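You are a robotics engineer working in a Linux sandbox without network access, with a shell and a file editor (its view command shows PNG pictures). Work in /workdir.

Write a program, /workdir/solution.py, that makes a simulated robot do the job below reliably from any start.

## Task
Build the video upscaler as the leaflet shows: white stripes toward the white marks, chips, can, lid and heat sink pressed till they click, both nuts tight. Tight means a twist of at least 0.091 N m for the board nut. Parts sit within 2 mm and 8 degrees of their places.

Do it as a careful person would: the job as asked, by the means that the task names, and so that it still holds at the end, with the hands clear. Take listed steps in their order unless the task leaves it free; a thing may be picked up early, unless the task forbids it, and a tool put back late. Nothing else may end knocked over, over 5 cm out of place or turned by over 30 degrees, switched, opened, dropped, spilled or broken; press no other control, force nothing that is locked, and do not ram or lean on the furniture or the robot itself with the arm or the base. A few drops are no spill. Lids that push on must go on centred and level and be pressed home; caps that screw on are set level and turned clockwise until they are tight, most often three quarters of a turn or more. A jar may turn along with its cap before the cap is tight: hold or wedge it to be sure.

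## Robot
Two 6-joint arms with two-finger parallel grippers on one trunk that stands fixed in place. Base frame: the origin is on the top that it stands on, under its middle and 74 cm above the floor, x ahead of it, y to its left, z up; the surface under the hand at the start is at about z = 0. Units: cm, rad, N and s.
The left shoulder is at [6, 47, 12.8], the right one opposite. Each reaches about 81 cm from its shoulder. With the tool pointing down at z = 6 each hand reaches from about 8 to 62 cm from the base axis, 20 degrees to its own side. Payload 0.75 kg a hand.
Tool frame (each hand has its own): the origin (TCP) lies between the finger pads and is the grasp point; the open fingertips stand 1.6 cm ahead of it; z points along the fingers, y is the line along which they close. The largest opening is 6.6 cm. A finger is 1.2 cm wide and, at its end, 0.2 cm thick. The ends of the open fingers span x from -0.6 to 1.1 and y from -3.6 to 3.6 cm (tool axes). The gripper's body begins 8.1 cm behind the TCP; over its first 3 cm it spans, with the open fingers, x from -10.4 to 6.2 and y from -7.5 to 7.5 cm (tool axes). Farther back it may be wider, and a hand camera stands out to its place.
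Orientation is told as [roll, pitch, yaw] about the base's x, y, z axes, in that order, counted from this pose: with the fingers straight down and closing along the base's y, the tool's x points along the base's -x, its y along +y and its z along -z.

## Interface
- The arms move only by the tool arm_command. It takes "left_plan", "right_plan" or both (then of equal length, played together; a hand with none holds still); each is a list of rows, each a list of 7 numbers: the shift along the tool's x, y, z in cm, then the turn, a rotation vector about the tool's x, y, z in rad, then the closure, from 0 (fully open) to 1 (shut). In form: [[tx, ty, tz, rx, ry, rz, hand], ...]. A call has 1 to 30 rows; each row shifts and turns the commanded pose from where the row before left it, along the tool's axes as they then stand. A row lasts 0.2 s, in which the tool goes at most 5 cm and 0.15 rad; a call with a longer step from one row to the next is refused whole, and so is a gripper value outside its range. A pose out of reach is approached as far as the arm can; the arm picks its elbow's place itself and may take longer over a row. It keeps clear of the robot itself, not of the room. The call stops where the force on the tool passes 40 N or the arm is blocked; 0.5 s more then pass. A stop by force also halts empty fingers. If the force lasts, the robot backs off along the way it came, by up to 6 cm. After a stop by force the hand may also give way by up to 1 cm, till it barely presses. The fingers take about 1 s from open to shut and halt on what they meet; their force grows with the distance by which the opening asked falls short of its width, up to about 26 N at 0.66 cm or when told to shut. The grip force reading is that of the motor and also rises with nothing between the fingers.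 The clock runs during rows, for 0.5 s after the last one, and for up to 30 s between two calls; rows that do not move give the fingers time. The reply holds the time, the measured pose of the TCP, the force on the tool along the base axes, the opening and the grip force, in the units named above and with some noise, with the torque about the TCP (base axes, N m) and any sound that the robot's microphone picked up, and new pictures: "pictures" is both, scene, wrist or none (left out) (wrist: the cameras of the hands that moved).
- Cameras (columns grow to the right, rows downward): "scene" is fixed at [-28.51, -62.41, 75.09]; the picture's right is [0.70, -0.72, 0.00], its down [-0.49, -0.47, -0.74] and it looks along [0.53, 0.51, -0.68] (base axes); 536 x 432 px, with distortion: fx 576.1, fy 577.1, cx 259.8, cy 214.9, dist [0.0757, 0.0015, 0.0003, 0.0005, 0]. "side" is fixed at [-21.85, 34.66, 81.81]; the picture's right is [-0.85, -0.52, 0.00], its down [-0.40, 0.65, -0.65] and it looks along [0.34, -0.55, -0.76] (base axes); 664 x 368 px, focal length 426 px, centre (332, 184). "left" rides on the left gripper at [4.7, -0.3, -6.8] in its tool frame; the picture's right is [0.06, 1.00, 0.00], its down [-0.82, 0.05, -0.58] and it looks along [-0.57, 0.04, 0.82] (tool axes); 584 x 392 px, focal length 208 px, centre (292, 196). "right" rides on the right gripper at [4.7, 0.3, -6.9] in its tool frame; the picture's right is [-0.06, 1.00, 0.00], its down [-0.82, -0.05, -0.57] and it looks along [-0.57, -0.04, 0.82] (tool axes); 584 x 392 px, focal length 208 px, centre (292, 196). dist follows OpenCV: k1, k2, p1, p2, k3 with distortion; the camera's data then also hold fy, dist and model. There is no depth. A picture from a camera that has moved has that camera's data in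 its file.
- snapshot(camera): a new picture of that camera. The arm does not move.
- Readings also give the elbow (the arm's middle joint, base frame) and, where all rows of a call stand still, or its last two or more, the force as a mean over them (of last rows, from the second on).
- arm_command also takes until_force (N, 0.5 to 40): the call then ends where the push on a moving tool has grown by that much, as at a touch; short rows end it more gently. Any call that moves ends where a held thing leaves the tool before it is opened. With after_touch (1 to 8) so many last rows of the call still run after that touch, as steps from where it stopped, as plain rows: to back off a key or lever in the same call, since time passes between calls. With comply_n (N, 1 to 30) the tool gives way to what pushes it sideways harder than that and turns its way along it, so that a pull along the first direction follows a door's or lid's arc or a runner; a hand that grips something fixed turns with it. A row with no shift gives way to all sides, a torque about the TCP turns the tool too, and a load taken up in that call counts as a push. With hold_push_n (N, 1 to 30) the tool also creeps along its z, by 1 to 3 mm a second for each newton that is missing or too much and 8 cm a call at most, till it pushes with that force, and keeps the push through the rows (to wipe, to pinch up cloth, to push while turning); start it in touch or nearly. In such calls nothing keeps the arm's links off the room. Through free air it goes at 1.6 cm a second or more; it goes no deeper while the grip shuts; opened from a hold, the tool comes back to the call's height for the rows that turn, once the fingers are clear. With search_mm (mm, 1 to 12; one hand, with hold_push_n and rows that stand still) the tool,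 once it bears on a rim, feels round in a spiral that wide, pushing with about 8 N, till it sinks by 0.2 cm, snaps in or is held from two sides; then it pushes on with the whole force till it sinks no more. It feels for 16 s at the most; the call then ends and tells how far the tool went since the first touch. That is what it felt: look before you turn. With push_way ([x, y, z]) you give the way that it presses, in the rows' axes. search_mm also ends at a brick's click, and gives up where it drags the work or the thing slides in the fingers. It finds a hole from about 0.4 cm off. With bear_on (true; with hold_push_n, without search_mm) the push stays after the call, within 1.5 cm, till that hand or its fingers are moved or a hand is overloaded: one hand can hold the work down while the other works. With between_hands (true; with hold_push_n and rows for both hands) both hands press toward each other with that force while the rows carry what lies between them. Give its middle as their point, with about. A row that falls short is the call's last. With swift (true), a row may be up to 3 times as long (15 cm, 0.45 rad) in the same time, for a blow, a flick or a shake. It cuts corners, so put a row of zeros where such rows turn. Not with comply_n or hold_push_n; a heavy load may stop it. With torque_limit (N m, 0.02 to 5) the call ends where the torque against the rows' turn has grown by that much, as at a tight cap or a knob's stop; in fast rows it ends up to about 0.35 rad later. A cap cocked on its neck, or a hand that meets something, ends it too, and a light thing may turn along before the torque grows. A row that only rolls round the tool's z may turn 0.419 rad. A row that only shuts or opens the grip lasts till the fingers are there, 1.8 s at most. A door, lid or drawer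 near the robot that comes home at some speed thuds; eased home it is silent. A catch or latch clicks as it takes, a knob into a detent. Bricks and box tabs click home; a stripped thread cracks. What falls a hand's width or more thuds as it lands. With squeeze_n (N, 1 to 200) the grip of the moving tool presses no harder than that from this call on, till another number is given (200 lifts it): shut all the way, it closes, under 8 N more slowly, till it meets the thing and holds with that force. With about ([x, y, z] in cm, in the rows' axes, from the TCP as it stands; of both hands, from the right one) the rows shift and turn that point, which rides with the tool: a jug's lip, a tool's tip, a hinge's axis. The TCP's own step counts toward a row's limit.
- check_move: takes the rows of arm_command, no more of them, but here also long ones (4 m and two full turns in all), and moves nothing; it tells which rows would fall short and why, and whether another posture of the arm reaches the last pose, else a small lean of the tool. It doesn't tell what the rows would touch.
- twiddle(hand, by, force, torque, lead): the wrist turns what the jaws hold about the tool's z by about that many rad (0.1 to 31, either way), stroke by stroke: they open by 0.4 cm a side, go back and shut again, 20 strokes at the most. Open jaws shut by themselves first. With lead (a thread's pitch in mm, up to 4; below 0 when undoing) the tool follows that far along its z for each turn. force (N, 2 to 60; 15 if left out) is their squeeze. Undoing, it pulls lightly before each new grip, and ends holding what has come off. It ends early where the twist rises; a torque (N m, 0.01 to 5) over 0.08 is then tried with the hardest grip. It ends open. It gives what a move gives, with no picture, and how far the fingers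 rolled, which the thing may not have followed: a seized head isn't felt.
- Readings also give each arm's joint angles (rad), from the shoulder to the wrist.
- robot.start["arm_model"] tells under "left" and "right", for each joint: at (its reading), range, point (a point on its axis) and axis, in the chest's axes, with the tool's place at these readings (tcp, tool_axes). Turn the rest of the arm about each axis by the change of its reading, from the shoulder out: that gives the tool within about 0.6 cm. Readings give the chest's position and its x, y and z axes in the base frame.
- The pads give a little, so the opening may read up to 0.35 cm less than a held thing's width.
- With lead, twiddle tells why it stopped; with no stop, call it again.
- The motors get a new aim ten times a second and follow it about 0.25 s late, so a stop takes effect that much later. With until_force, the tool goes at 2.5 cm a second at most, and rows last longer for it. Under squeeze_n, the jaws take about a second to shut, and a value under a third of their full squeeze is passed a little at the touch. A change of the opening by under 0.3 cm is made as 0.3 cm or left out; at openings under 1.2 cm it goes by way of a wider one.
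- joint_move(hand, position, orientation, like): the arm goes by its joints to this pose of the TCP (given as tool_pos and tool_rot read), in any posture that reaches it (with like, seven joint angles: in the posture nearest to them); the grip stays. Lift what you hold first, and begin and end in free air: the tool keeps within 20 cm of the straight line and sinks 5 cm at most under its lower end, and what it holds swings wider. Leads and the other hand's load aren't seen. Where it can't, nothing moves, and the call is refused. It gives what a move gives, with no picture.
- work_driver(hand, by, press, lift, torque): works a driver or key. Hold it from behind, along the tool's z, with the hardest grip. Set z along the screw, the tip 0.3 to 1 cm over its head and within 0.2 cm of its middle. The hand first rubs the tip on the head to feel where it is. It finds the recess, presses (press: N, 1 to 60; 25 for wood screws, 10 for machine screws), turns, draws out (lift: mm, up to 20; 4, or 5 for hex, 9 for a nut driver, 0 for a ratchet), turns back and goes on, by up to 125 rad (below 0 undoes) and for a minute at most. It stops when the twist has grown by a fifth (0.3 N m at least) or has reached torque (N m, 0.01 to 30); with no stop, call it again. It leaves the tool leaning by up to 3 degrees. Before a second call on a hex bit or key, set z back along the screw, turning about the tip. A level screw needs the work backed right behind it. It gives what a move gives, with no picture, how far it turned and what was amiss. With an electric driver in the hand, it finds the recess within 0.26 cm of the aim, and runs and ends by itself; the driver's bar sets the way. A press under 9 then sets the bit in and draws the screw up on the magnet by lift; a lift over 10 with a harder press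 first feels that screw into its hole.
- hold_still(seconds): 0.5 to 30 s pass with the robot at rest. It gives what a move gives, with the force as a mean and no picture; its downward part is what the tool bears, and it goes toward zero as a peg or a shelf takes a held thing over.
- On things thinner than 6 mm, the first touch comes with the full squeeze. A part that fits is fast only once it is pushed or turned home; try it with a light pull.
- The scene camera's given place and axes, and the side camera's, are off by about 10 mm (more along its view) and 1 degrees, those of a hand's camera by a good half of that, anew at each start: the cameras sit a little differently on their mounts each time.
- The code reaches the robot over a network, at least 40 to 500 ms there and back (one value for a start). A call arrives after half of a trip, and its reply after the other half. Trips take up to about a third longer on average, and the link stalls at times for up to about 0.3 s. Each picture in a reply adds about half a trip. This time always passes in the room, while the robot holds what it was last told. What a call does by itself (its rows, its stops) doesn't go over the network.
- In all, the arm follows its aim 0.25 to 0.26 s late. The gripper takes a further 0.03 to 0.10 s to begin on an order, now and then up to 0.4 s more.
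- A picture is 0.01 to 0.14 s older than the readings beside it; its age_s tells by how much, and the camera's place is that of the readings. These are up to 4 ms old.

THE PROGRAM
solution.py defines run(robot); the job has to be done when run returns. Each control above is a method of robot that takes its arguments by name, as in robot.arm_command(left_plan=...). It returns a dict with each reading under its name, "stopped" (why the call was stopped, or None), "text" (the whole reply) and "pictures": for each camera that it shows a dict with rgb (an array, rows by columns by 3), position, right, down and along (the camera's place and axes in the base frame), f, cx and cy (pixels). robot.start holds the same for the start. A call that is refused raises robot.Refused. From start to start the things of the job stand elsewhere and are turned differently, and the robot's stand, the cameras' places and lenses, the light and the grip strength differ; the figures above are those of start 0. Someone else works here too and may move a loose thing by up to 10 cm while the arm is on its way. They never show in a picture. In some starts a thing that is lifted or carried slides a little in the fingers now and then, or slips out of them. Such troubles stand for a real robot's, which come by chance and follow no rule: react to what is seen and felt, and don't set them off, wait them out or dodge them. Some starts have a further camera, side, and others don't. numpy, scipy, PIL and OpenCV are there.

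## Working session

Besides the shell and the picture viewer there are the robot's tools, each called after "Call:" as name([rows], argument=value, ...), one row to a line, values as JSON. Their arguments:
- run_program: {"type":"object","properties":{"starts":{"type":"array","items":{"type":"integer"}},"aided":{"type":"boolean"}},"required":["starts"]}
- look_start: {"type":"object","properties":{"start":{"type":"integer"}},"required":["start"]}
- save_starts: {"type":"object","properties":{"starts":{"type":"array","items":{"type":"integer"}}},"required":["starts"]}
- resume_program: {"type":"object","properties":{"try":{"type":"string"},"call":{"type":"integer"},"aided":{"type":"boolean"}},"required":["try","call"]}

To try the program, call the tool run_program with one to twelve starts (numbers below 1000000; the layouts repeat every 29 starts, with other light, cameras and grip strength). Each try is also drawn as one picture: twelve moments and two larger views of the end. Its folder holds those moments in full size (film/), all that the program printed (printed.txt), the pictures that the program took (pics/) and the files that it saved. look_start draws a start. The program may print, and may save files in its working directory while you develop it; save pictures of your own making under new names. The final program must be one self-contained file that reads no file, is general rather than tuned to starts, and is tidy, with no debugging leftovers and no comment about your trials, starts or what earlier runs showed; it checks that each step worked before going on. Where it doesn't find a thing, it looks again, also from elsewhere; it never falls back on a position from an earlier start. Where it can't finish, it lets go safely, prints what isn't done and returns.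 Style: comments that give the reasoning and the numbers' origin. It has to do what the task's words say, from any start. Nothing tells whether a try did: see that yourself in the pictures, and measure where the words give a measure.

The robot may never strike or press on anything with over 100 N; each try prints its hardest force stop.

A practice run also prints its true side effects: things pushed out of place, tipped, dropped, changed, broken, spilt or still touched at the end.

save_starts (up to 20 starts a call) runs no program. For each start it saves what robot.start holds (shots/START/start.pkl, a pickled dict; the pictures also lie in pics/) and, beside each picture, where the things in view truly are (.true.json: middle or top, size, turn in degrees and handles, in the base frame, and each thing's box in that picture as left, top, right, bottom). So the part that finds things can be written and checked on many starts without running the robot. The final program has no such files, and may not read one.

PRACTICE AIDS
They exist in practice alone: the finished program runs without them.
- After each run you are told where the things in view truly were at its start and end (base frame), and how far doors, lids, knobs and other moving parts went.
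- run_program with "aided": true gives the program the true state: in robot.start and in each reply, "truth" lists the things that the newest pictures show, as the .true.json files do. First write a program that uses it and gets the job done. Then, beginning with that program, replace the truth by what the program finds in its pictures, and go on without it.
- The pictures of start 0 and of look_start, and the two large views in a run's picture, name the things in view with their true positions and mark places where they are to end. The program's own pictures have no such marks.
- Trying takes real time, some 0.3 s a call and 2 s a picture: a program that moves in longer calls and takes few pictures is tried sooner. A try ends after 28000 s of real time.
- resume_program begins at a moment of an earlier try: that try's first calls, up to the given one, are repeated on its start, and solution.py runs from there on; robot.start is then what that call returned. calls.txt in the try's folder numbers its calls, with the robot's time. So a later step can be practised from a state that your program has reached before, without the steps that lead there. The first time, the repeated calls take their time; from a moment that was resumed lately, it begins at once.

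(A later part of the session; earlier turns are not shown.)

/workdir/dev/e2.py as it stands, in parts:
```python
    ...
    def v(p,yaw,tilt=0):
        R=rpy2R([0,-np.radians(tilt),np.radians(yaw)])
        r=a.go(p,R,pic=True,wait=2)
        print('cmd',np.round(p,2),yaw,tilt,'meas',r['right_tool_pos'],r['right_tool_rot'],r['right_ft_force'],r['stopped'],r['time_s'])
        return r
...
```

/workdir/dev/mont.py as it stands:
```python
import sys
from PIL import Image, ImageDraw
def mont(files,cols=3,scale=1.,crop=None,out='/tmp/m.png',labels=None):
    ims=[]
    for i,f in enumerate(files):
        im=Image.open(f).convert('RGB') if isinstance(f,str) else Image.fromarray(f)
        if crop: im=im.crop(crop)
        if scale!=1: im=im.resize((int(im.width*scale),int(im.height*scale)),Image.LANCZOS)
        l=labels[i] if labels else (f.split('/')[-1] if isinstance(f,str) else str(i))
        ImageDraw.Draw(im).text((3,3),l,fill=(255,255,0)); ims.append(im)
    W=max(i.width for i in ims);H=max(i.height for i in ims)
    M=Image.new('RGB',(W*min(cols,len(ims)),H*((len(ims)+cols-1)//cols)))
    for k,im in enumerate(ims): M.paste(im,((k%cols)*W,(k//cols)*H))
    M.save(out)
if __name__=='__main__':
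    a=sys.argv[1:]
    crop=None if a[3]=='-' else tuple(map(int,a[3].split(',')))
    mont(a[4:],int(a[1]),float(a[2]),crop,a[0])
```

View /tmp/m.png

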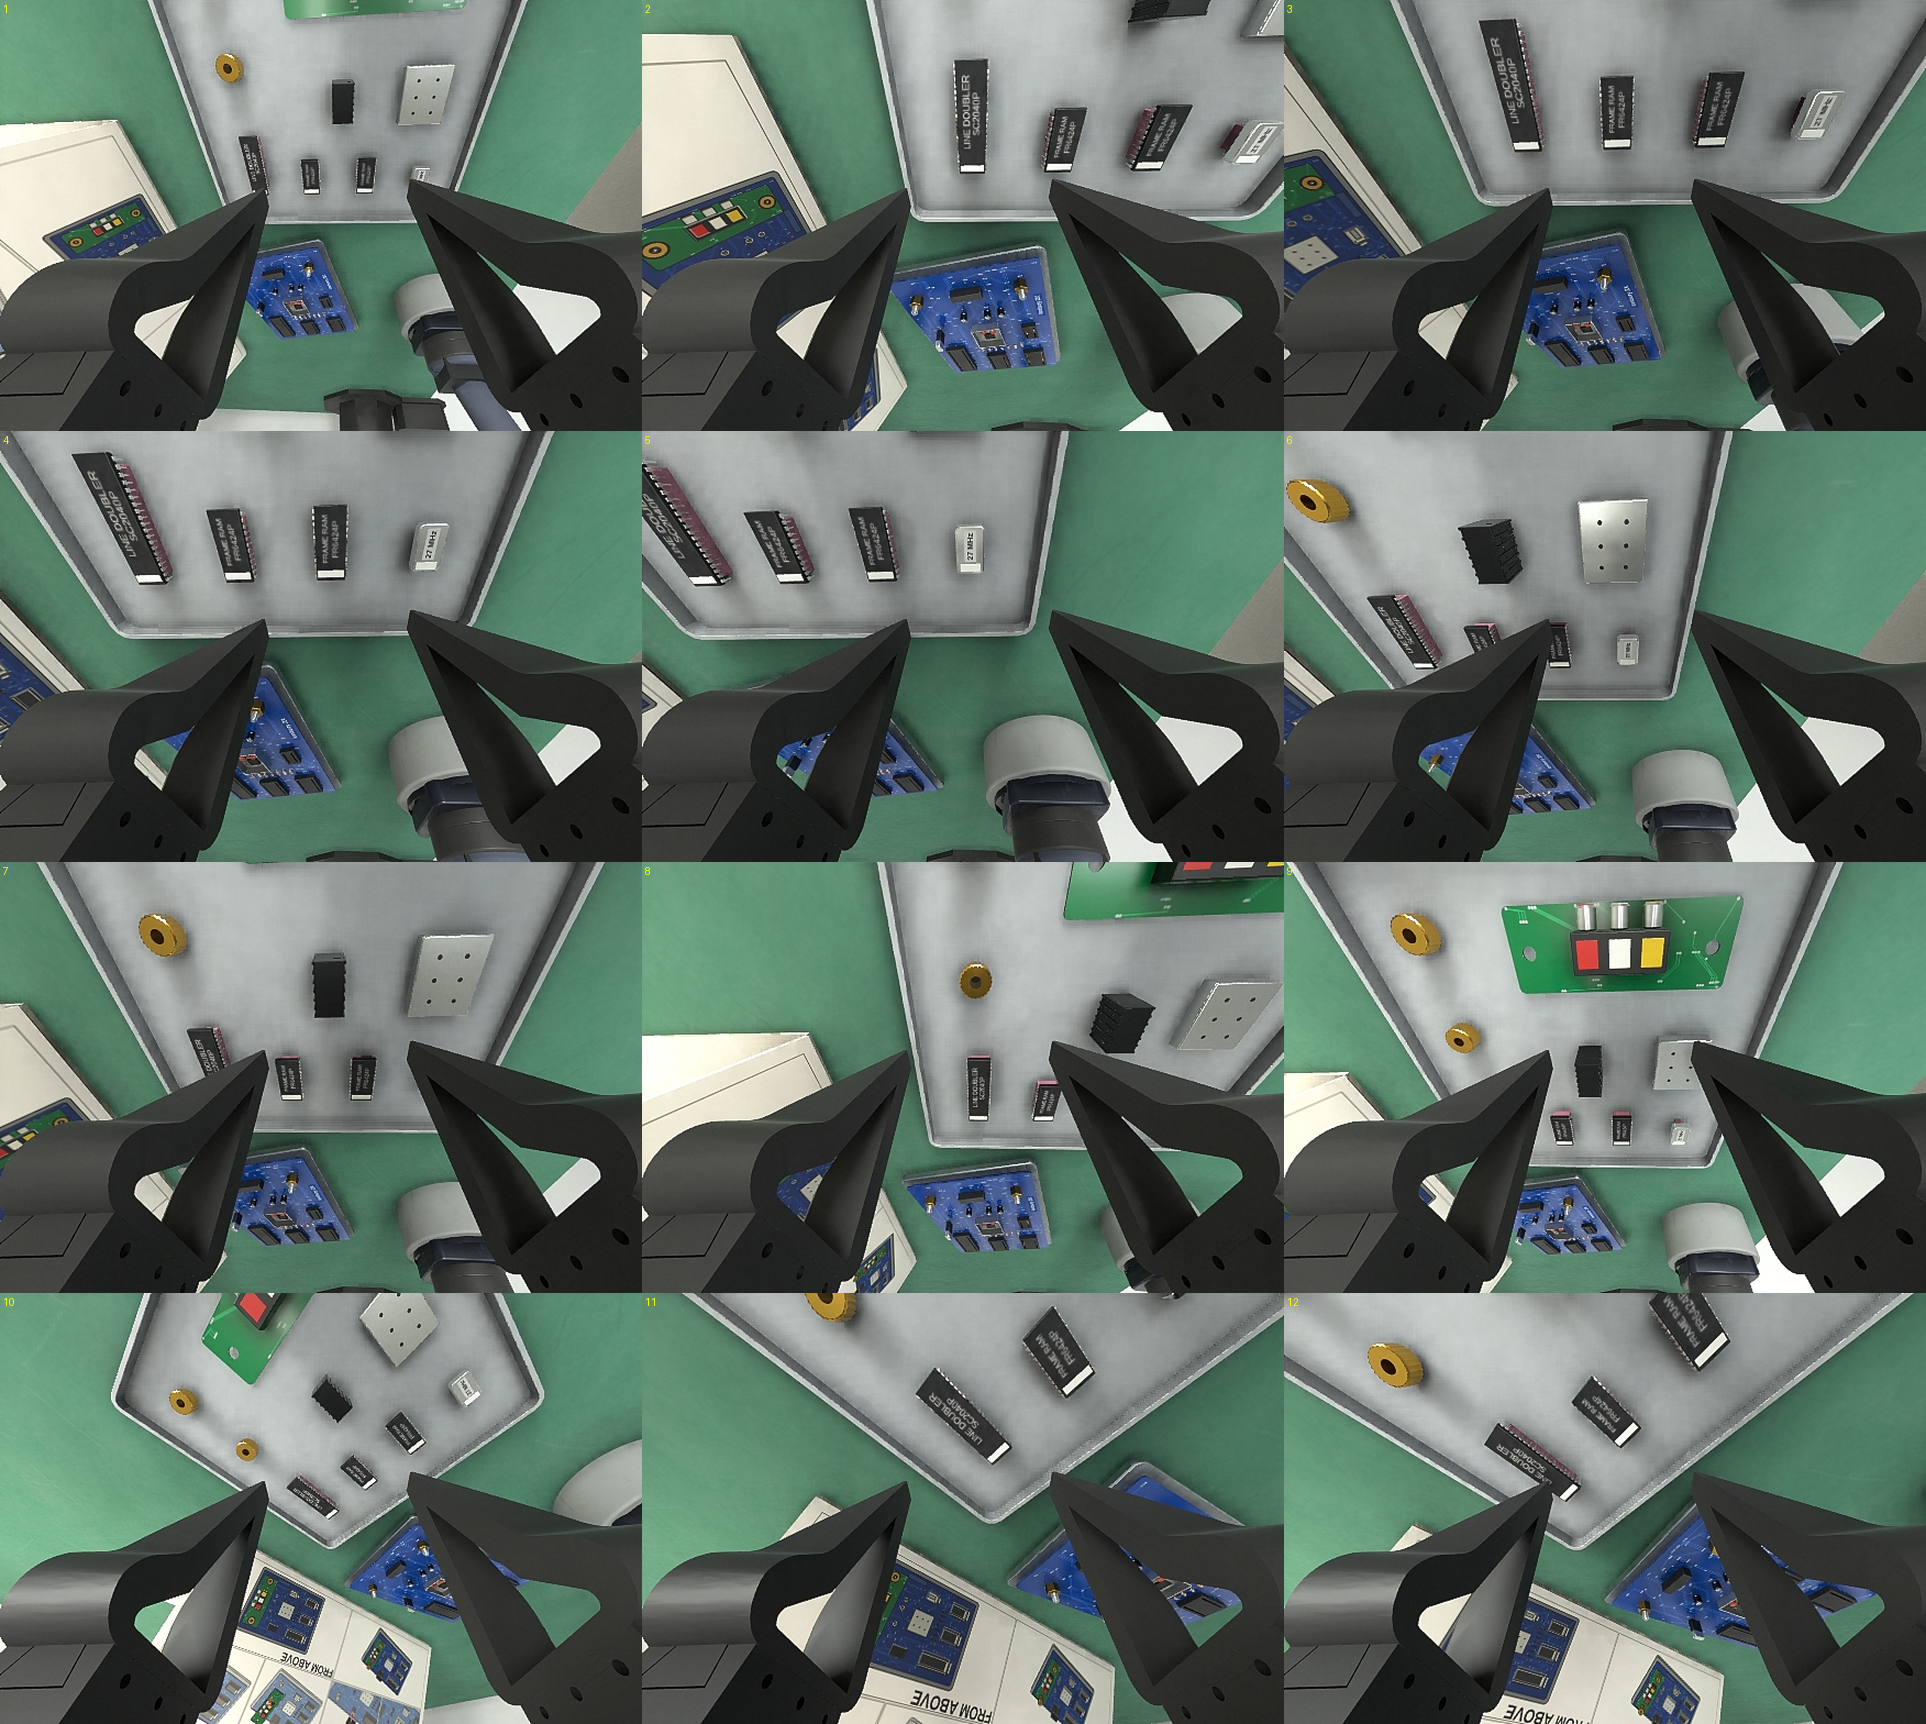

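View /tmp/m2.png

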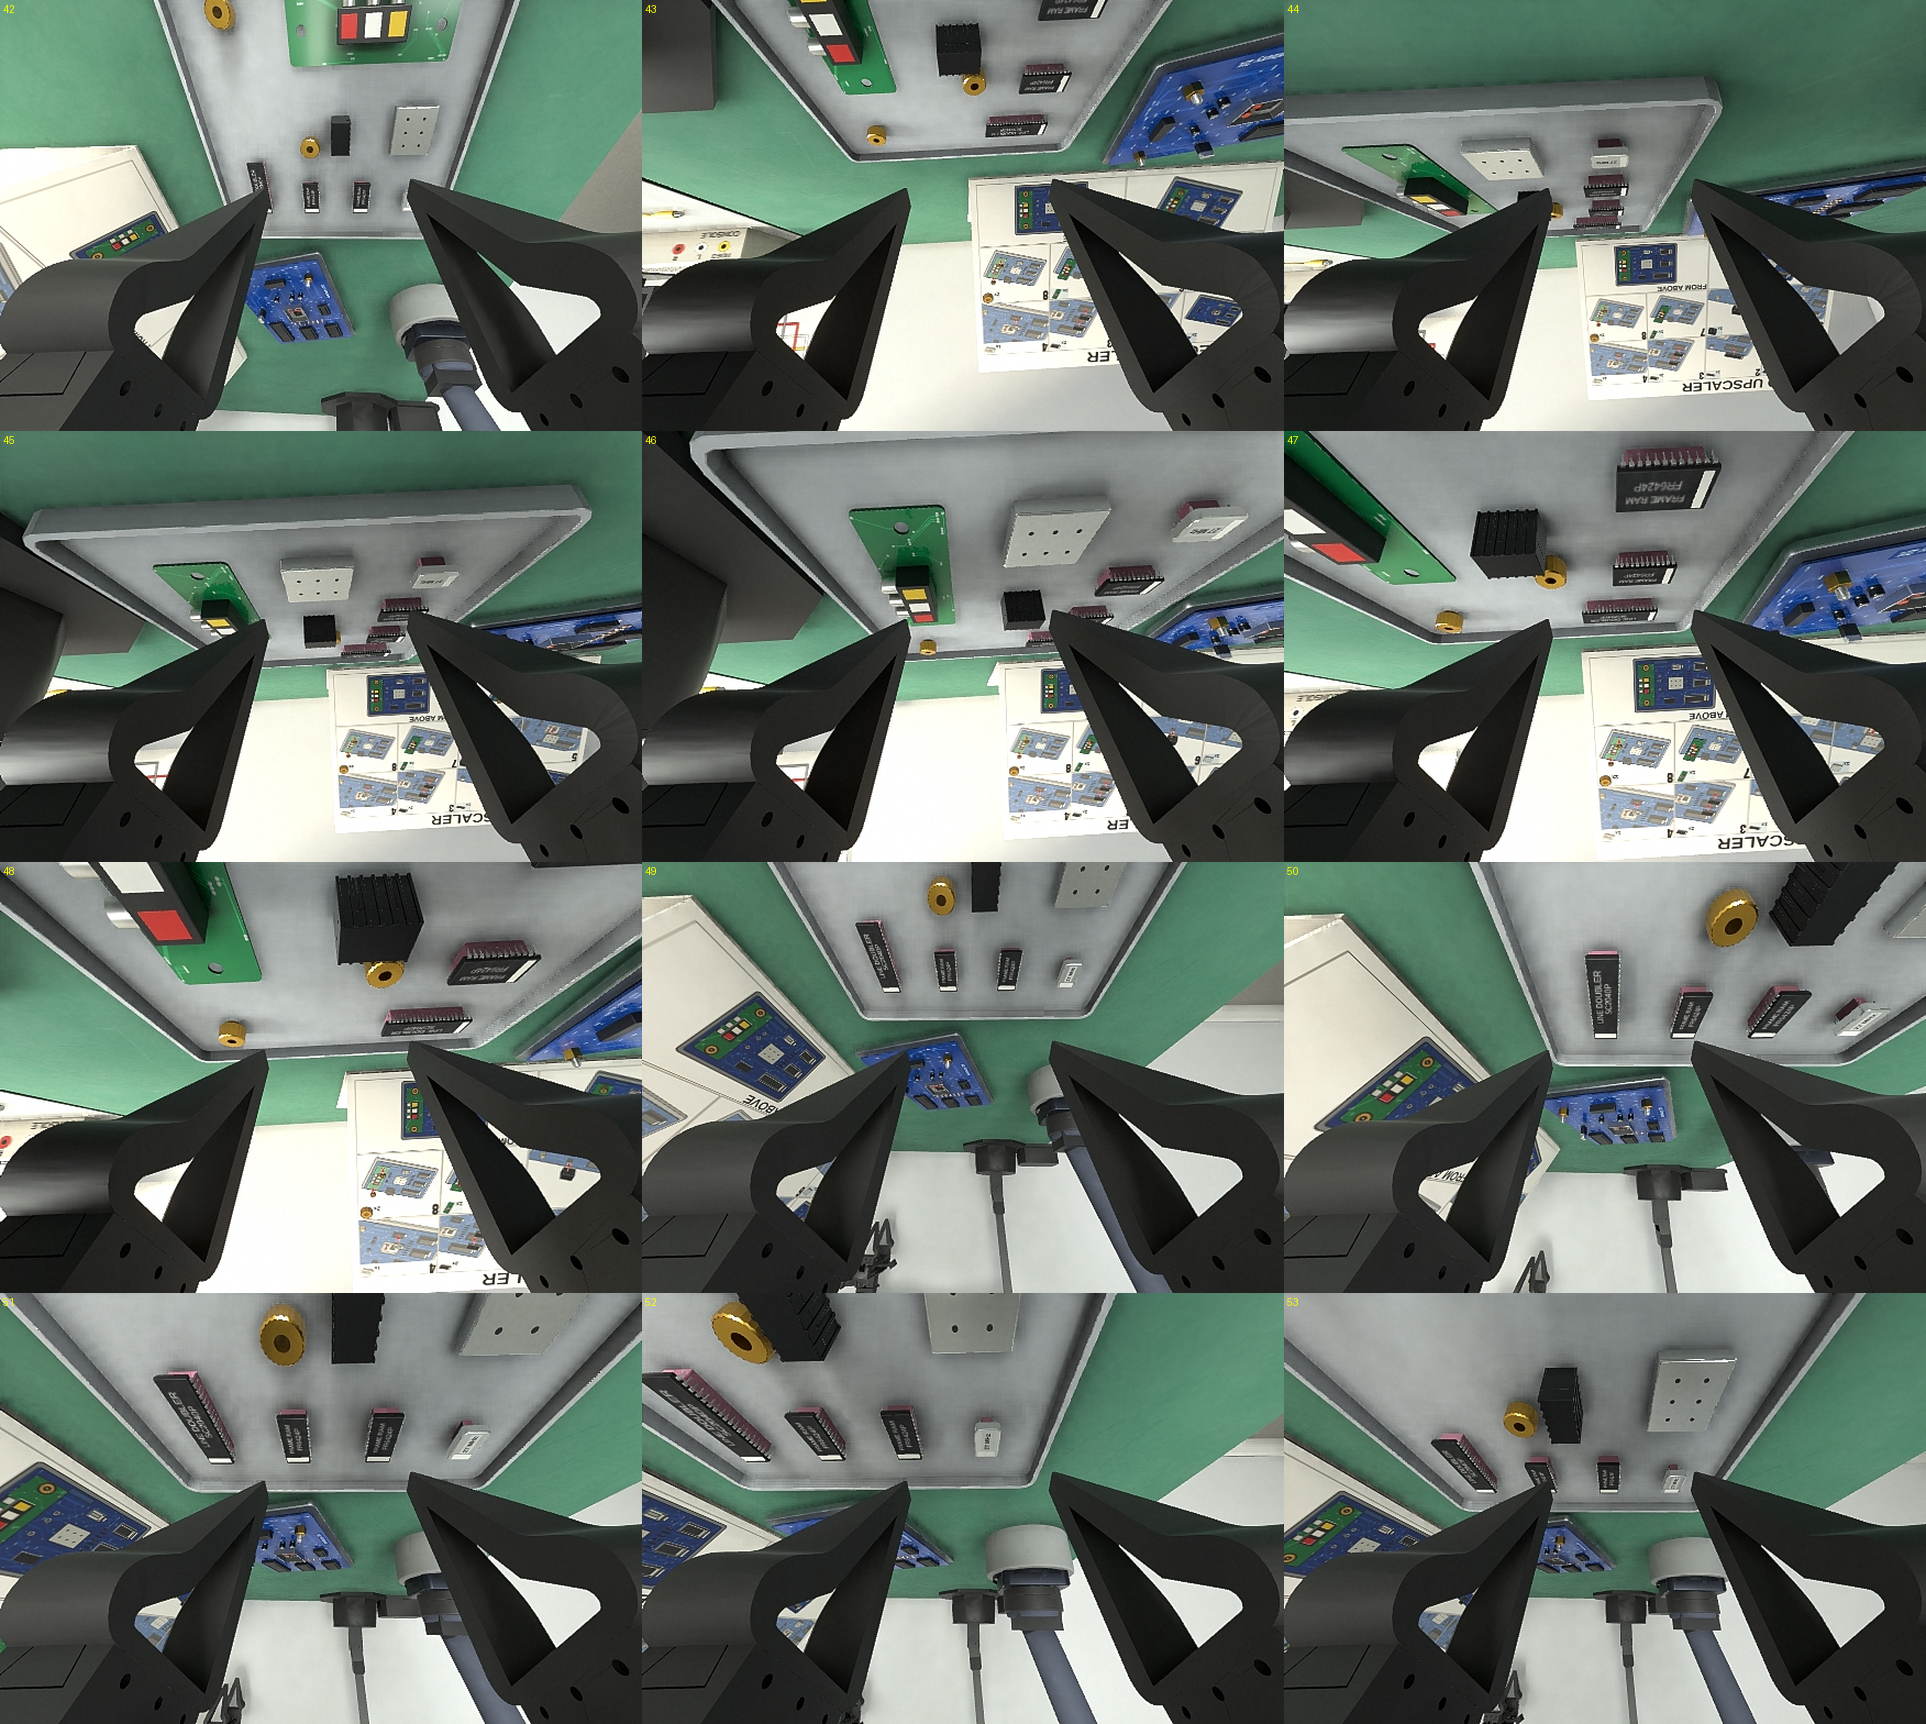

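```bash
cd /workdir; cat > /tmp/t.py <<'EOF'
import pickle,sys,cv2
sys.path.insert(0,'dev')
from base import *
from mont import mont
L=pickle.load(open('runs/005_start31/log.pkl','rb'))
ims=[l[2]['pictures']['right']['rgb'] for l in L]
k=[57,58,59,60,61,62,72,75,77,93,96,100]
mont([ims[i] for i in k],3,1.7,(120,0,500,260),'/tmp/m.png',[str(i) for i in k])
k=list(range(103,115))
mont([ims[i][::-1,::-1].copy() for i in k],3,1.1,None,'/tmp/m2.png',[str(i) for i in k])
EOF
python3 /tmp/t.py
```

```text
(no output)
```

View /tmp/m.png

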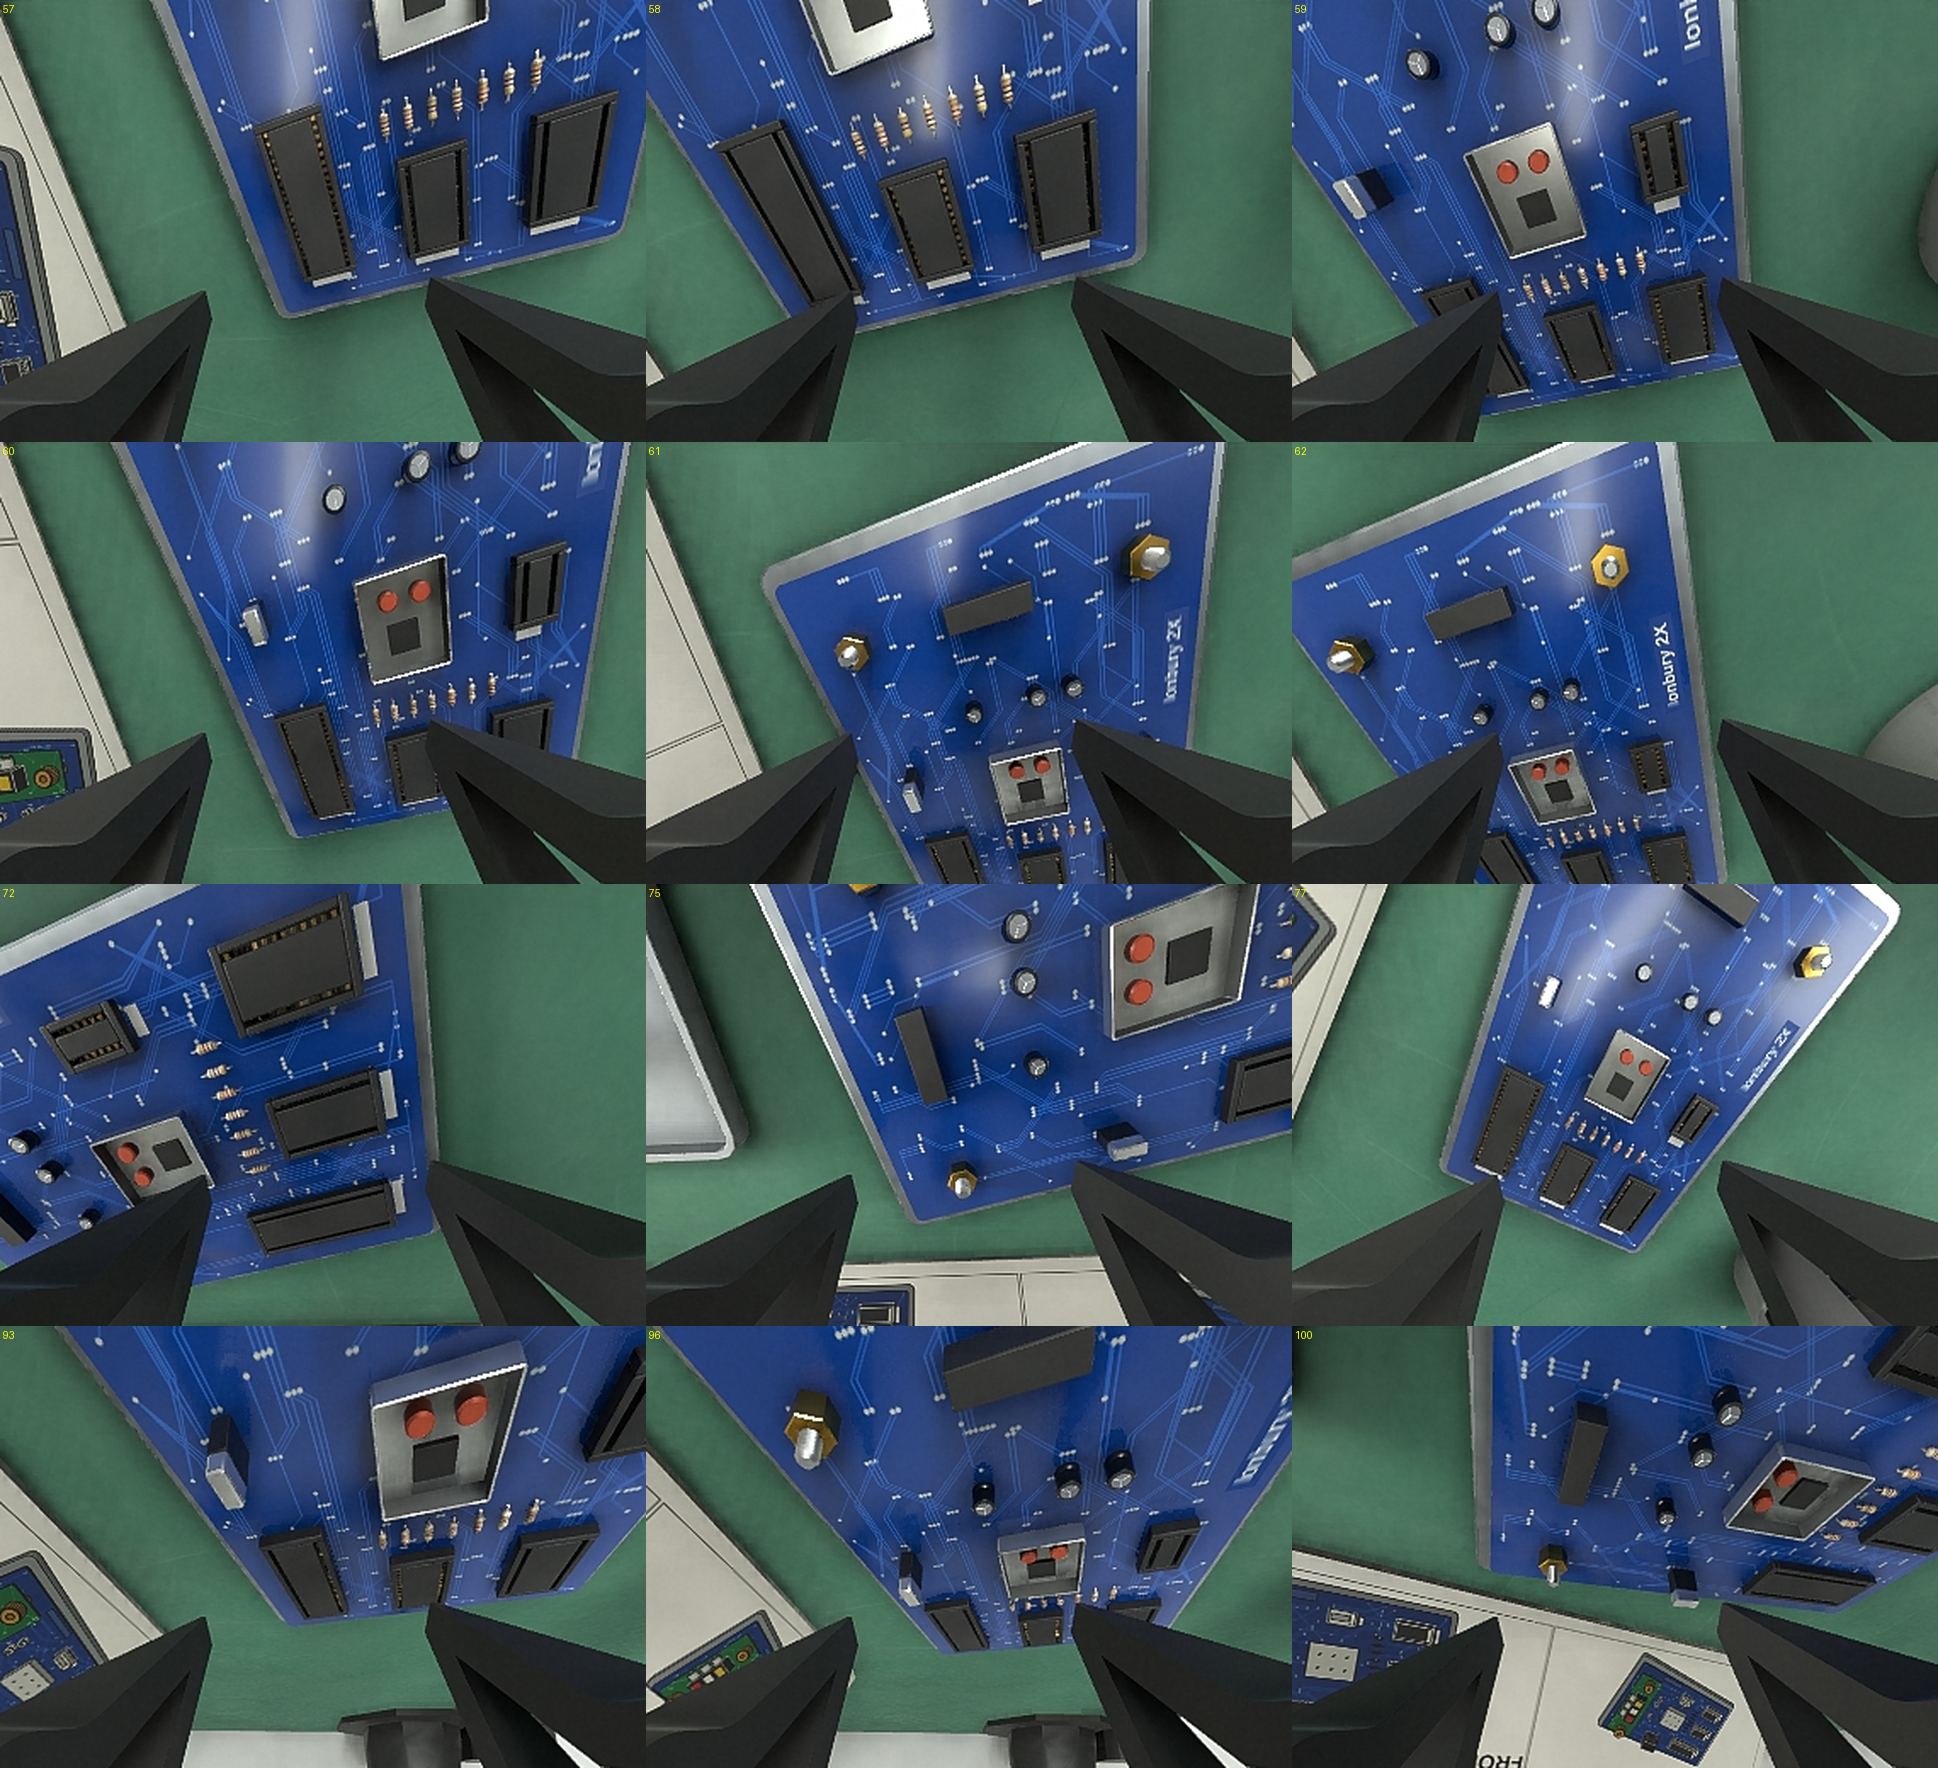

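View /tmp/m2.png

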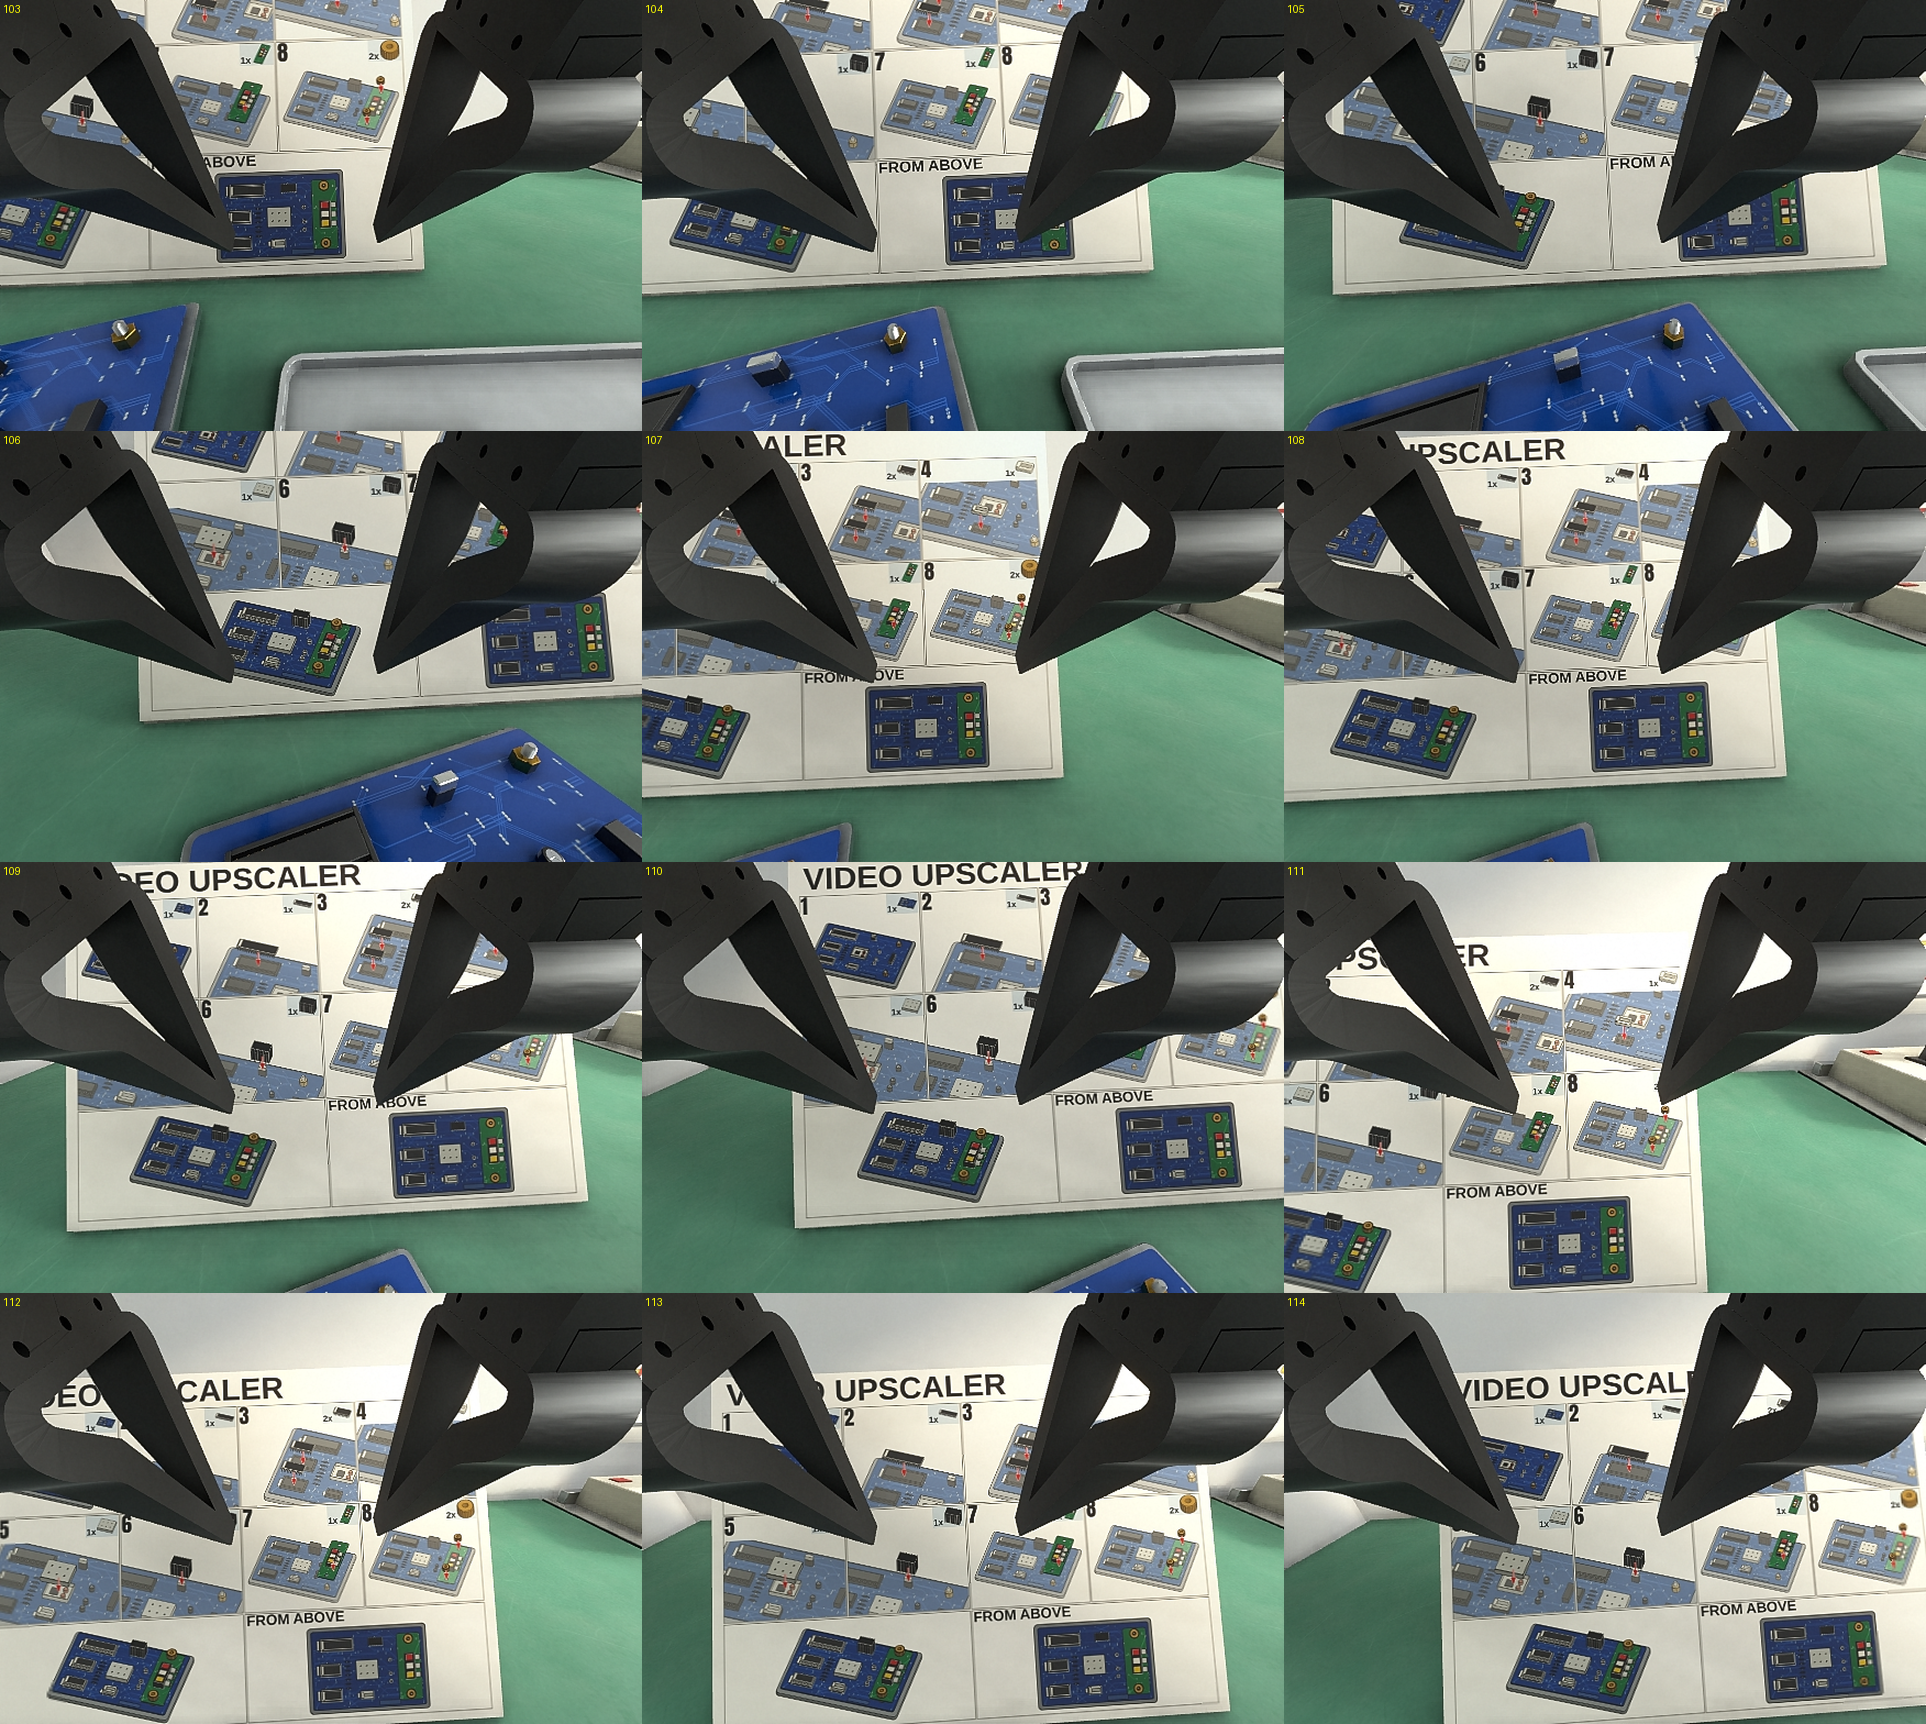

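```bash
cd /workdir; cat > dev/geo.py <<'EOF'
import numpy as np, cv2, pickle
from scipy.spatial.transform import Rotation as Rot
from scipy.optimize import least_squares
F=207.8;CX=291.5;CY=195.5
def T(R=np.eye(3),p=(0,0,0)):
    M=np.eye(4);M[:3,:3]=R;M[:3,3]=p;return M
def Tz(yaw,p): return T(Rot.from_euler('z',yaw).as_matrix(),p)
def inv(M): return T(M[:3,:3].T,-M[:3,:3].T@M[:3,3])
def camT(p):
    C=np.c_[p['right'],p['down'],p['along']];u,s,v=np.linalg.svd(C);return T(u@v,p['position'])
def ap(M,X): return np.asarray(X,float)@M[:3,:3].T+M[:3,3]
def proj(M,X):
    "M: object->camera"
    x=ap(M,X);return np.stack([CX+F*x[...,0]/x[...,2],CY+F*x[...,1]/x[...,2]],-1)
def expT(v): return T(Rot.from_rotvec(v[3:]).as_matrix(),v[:3])
def logT(M): return np.r_[M[:3,3],Rot.from_matrix(M[:3,:3]).as_rotvec()]
def ortho(img,M,z,x0,x1,y0,y1,s,interp=cv2.INTER_CUBIC):
    xs=x0+(np.arange(int(round((x1-x0)*s)))+.5)/s; ys=y1-(np.arange(int(round((y1-y0)*s)))+.5)/s
    X,Y=np.meshgrid(xs,ys);P=np.stack([X,Y,np.full_like(X,z)],-1)
    uv=proj(M,P).astype(np.float32);d=ap(M,P)[...,2]
    o=cv2.remap(img,uv[...,0],uv[...,1],interp)
    ok=(d>1)&(uv[...,0]>1)&(uv[...,0]<582)&(uv[...,1]>1)&(uv[...,1]<390)
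    return o,ok,uv
def fingermask(ims):
    g=np.stack([i.max(2) for i in ims]).astype(np.float32)
    c=np.stack([i.max(2).astype(int)-i.min(2) for i in ims])
    m=(np.percentile(c,75,0)<18)&(np.median(g,0)<110); m[:150]=0
    return cv2.dilate(m.astype(np.uint8),np.ones((9,9)))
EOF
cat > dev/ba.py <<'EOF'
import sys; sys.path.insert(0,'dev')
from geo import *
from mont import mont
L=pickle.load(open('runs/005_start31/log.pkl','rb'))
ims=[l[2]['pictures']['right']['rgb'] for l in L]
B=Tz(np.radians(-75),[18.4,-.2,0])
ks=list(range(55,103))
fm=fingermask([ims[k] for k in ks]);cv2.imwrite('/tmp/fm.png',fm*255)
M={k:inv(camT(L[k][2]['pictures']['right']))@B for k in ks}
O=[]
for k in ks[:20]:
    o,ok,uv=ortho(ims[k],M[k],1.0,-11,11,-8,8,20);O.append(o)
mont(O,4,1,labels=[str(k) for k in ks])
EOF
python3 dev/ba.py
```

```text
(no output)
```

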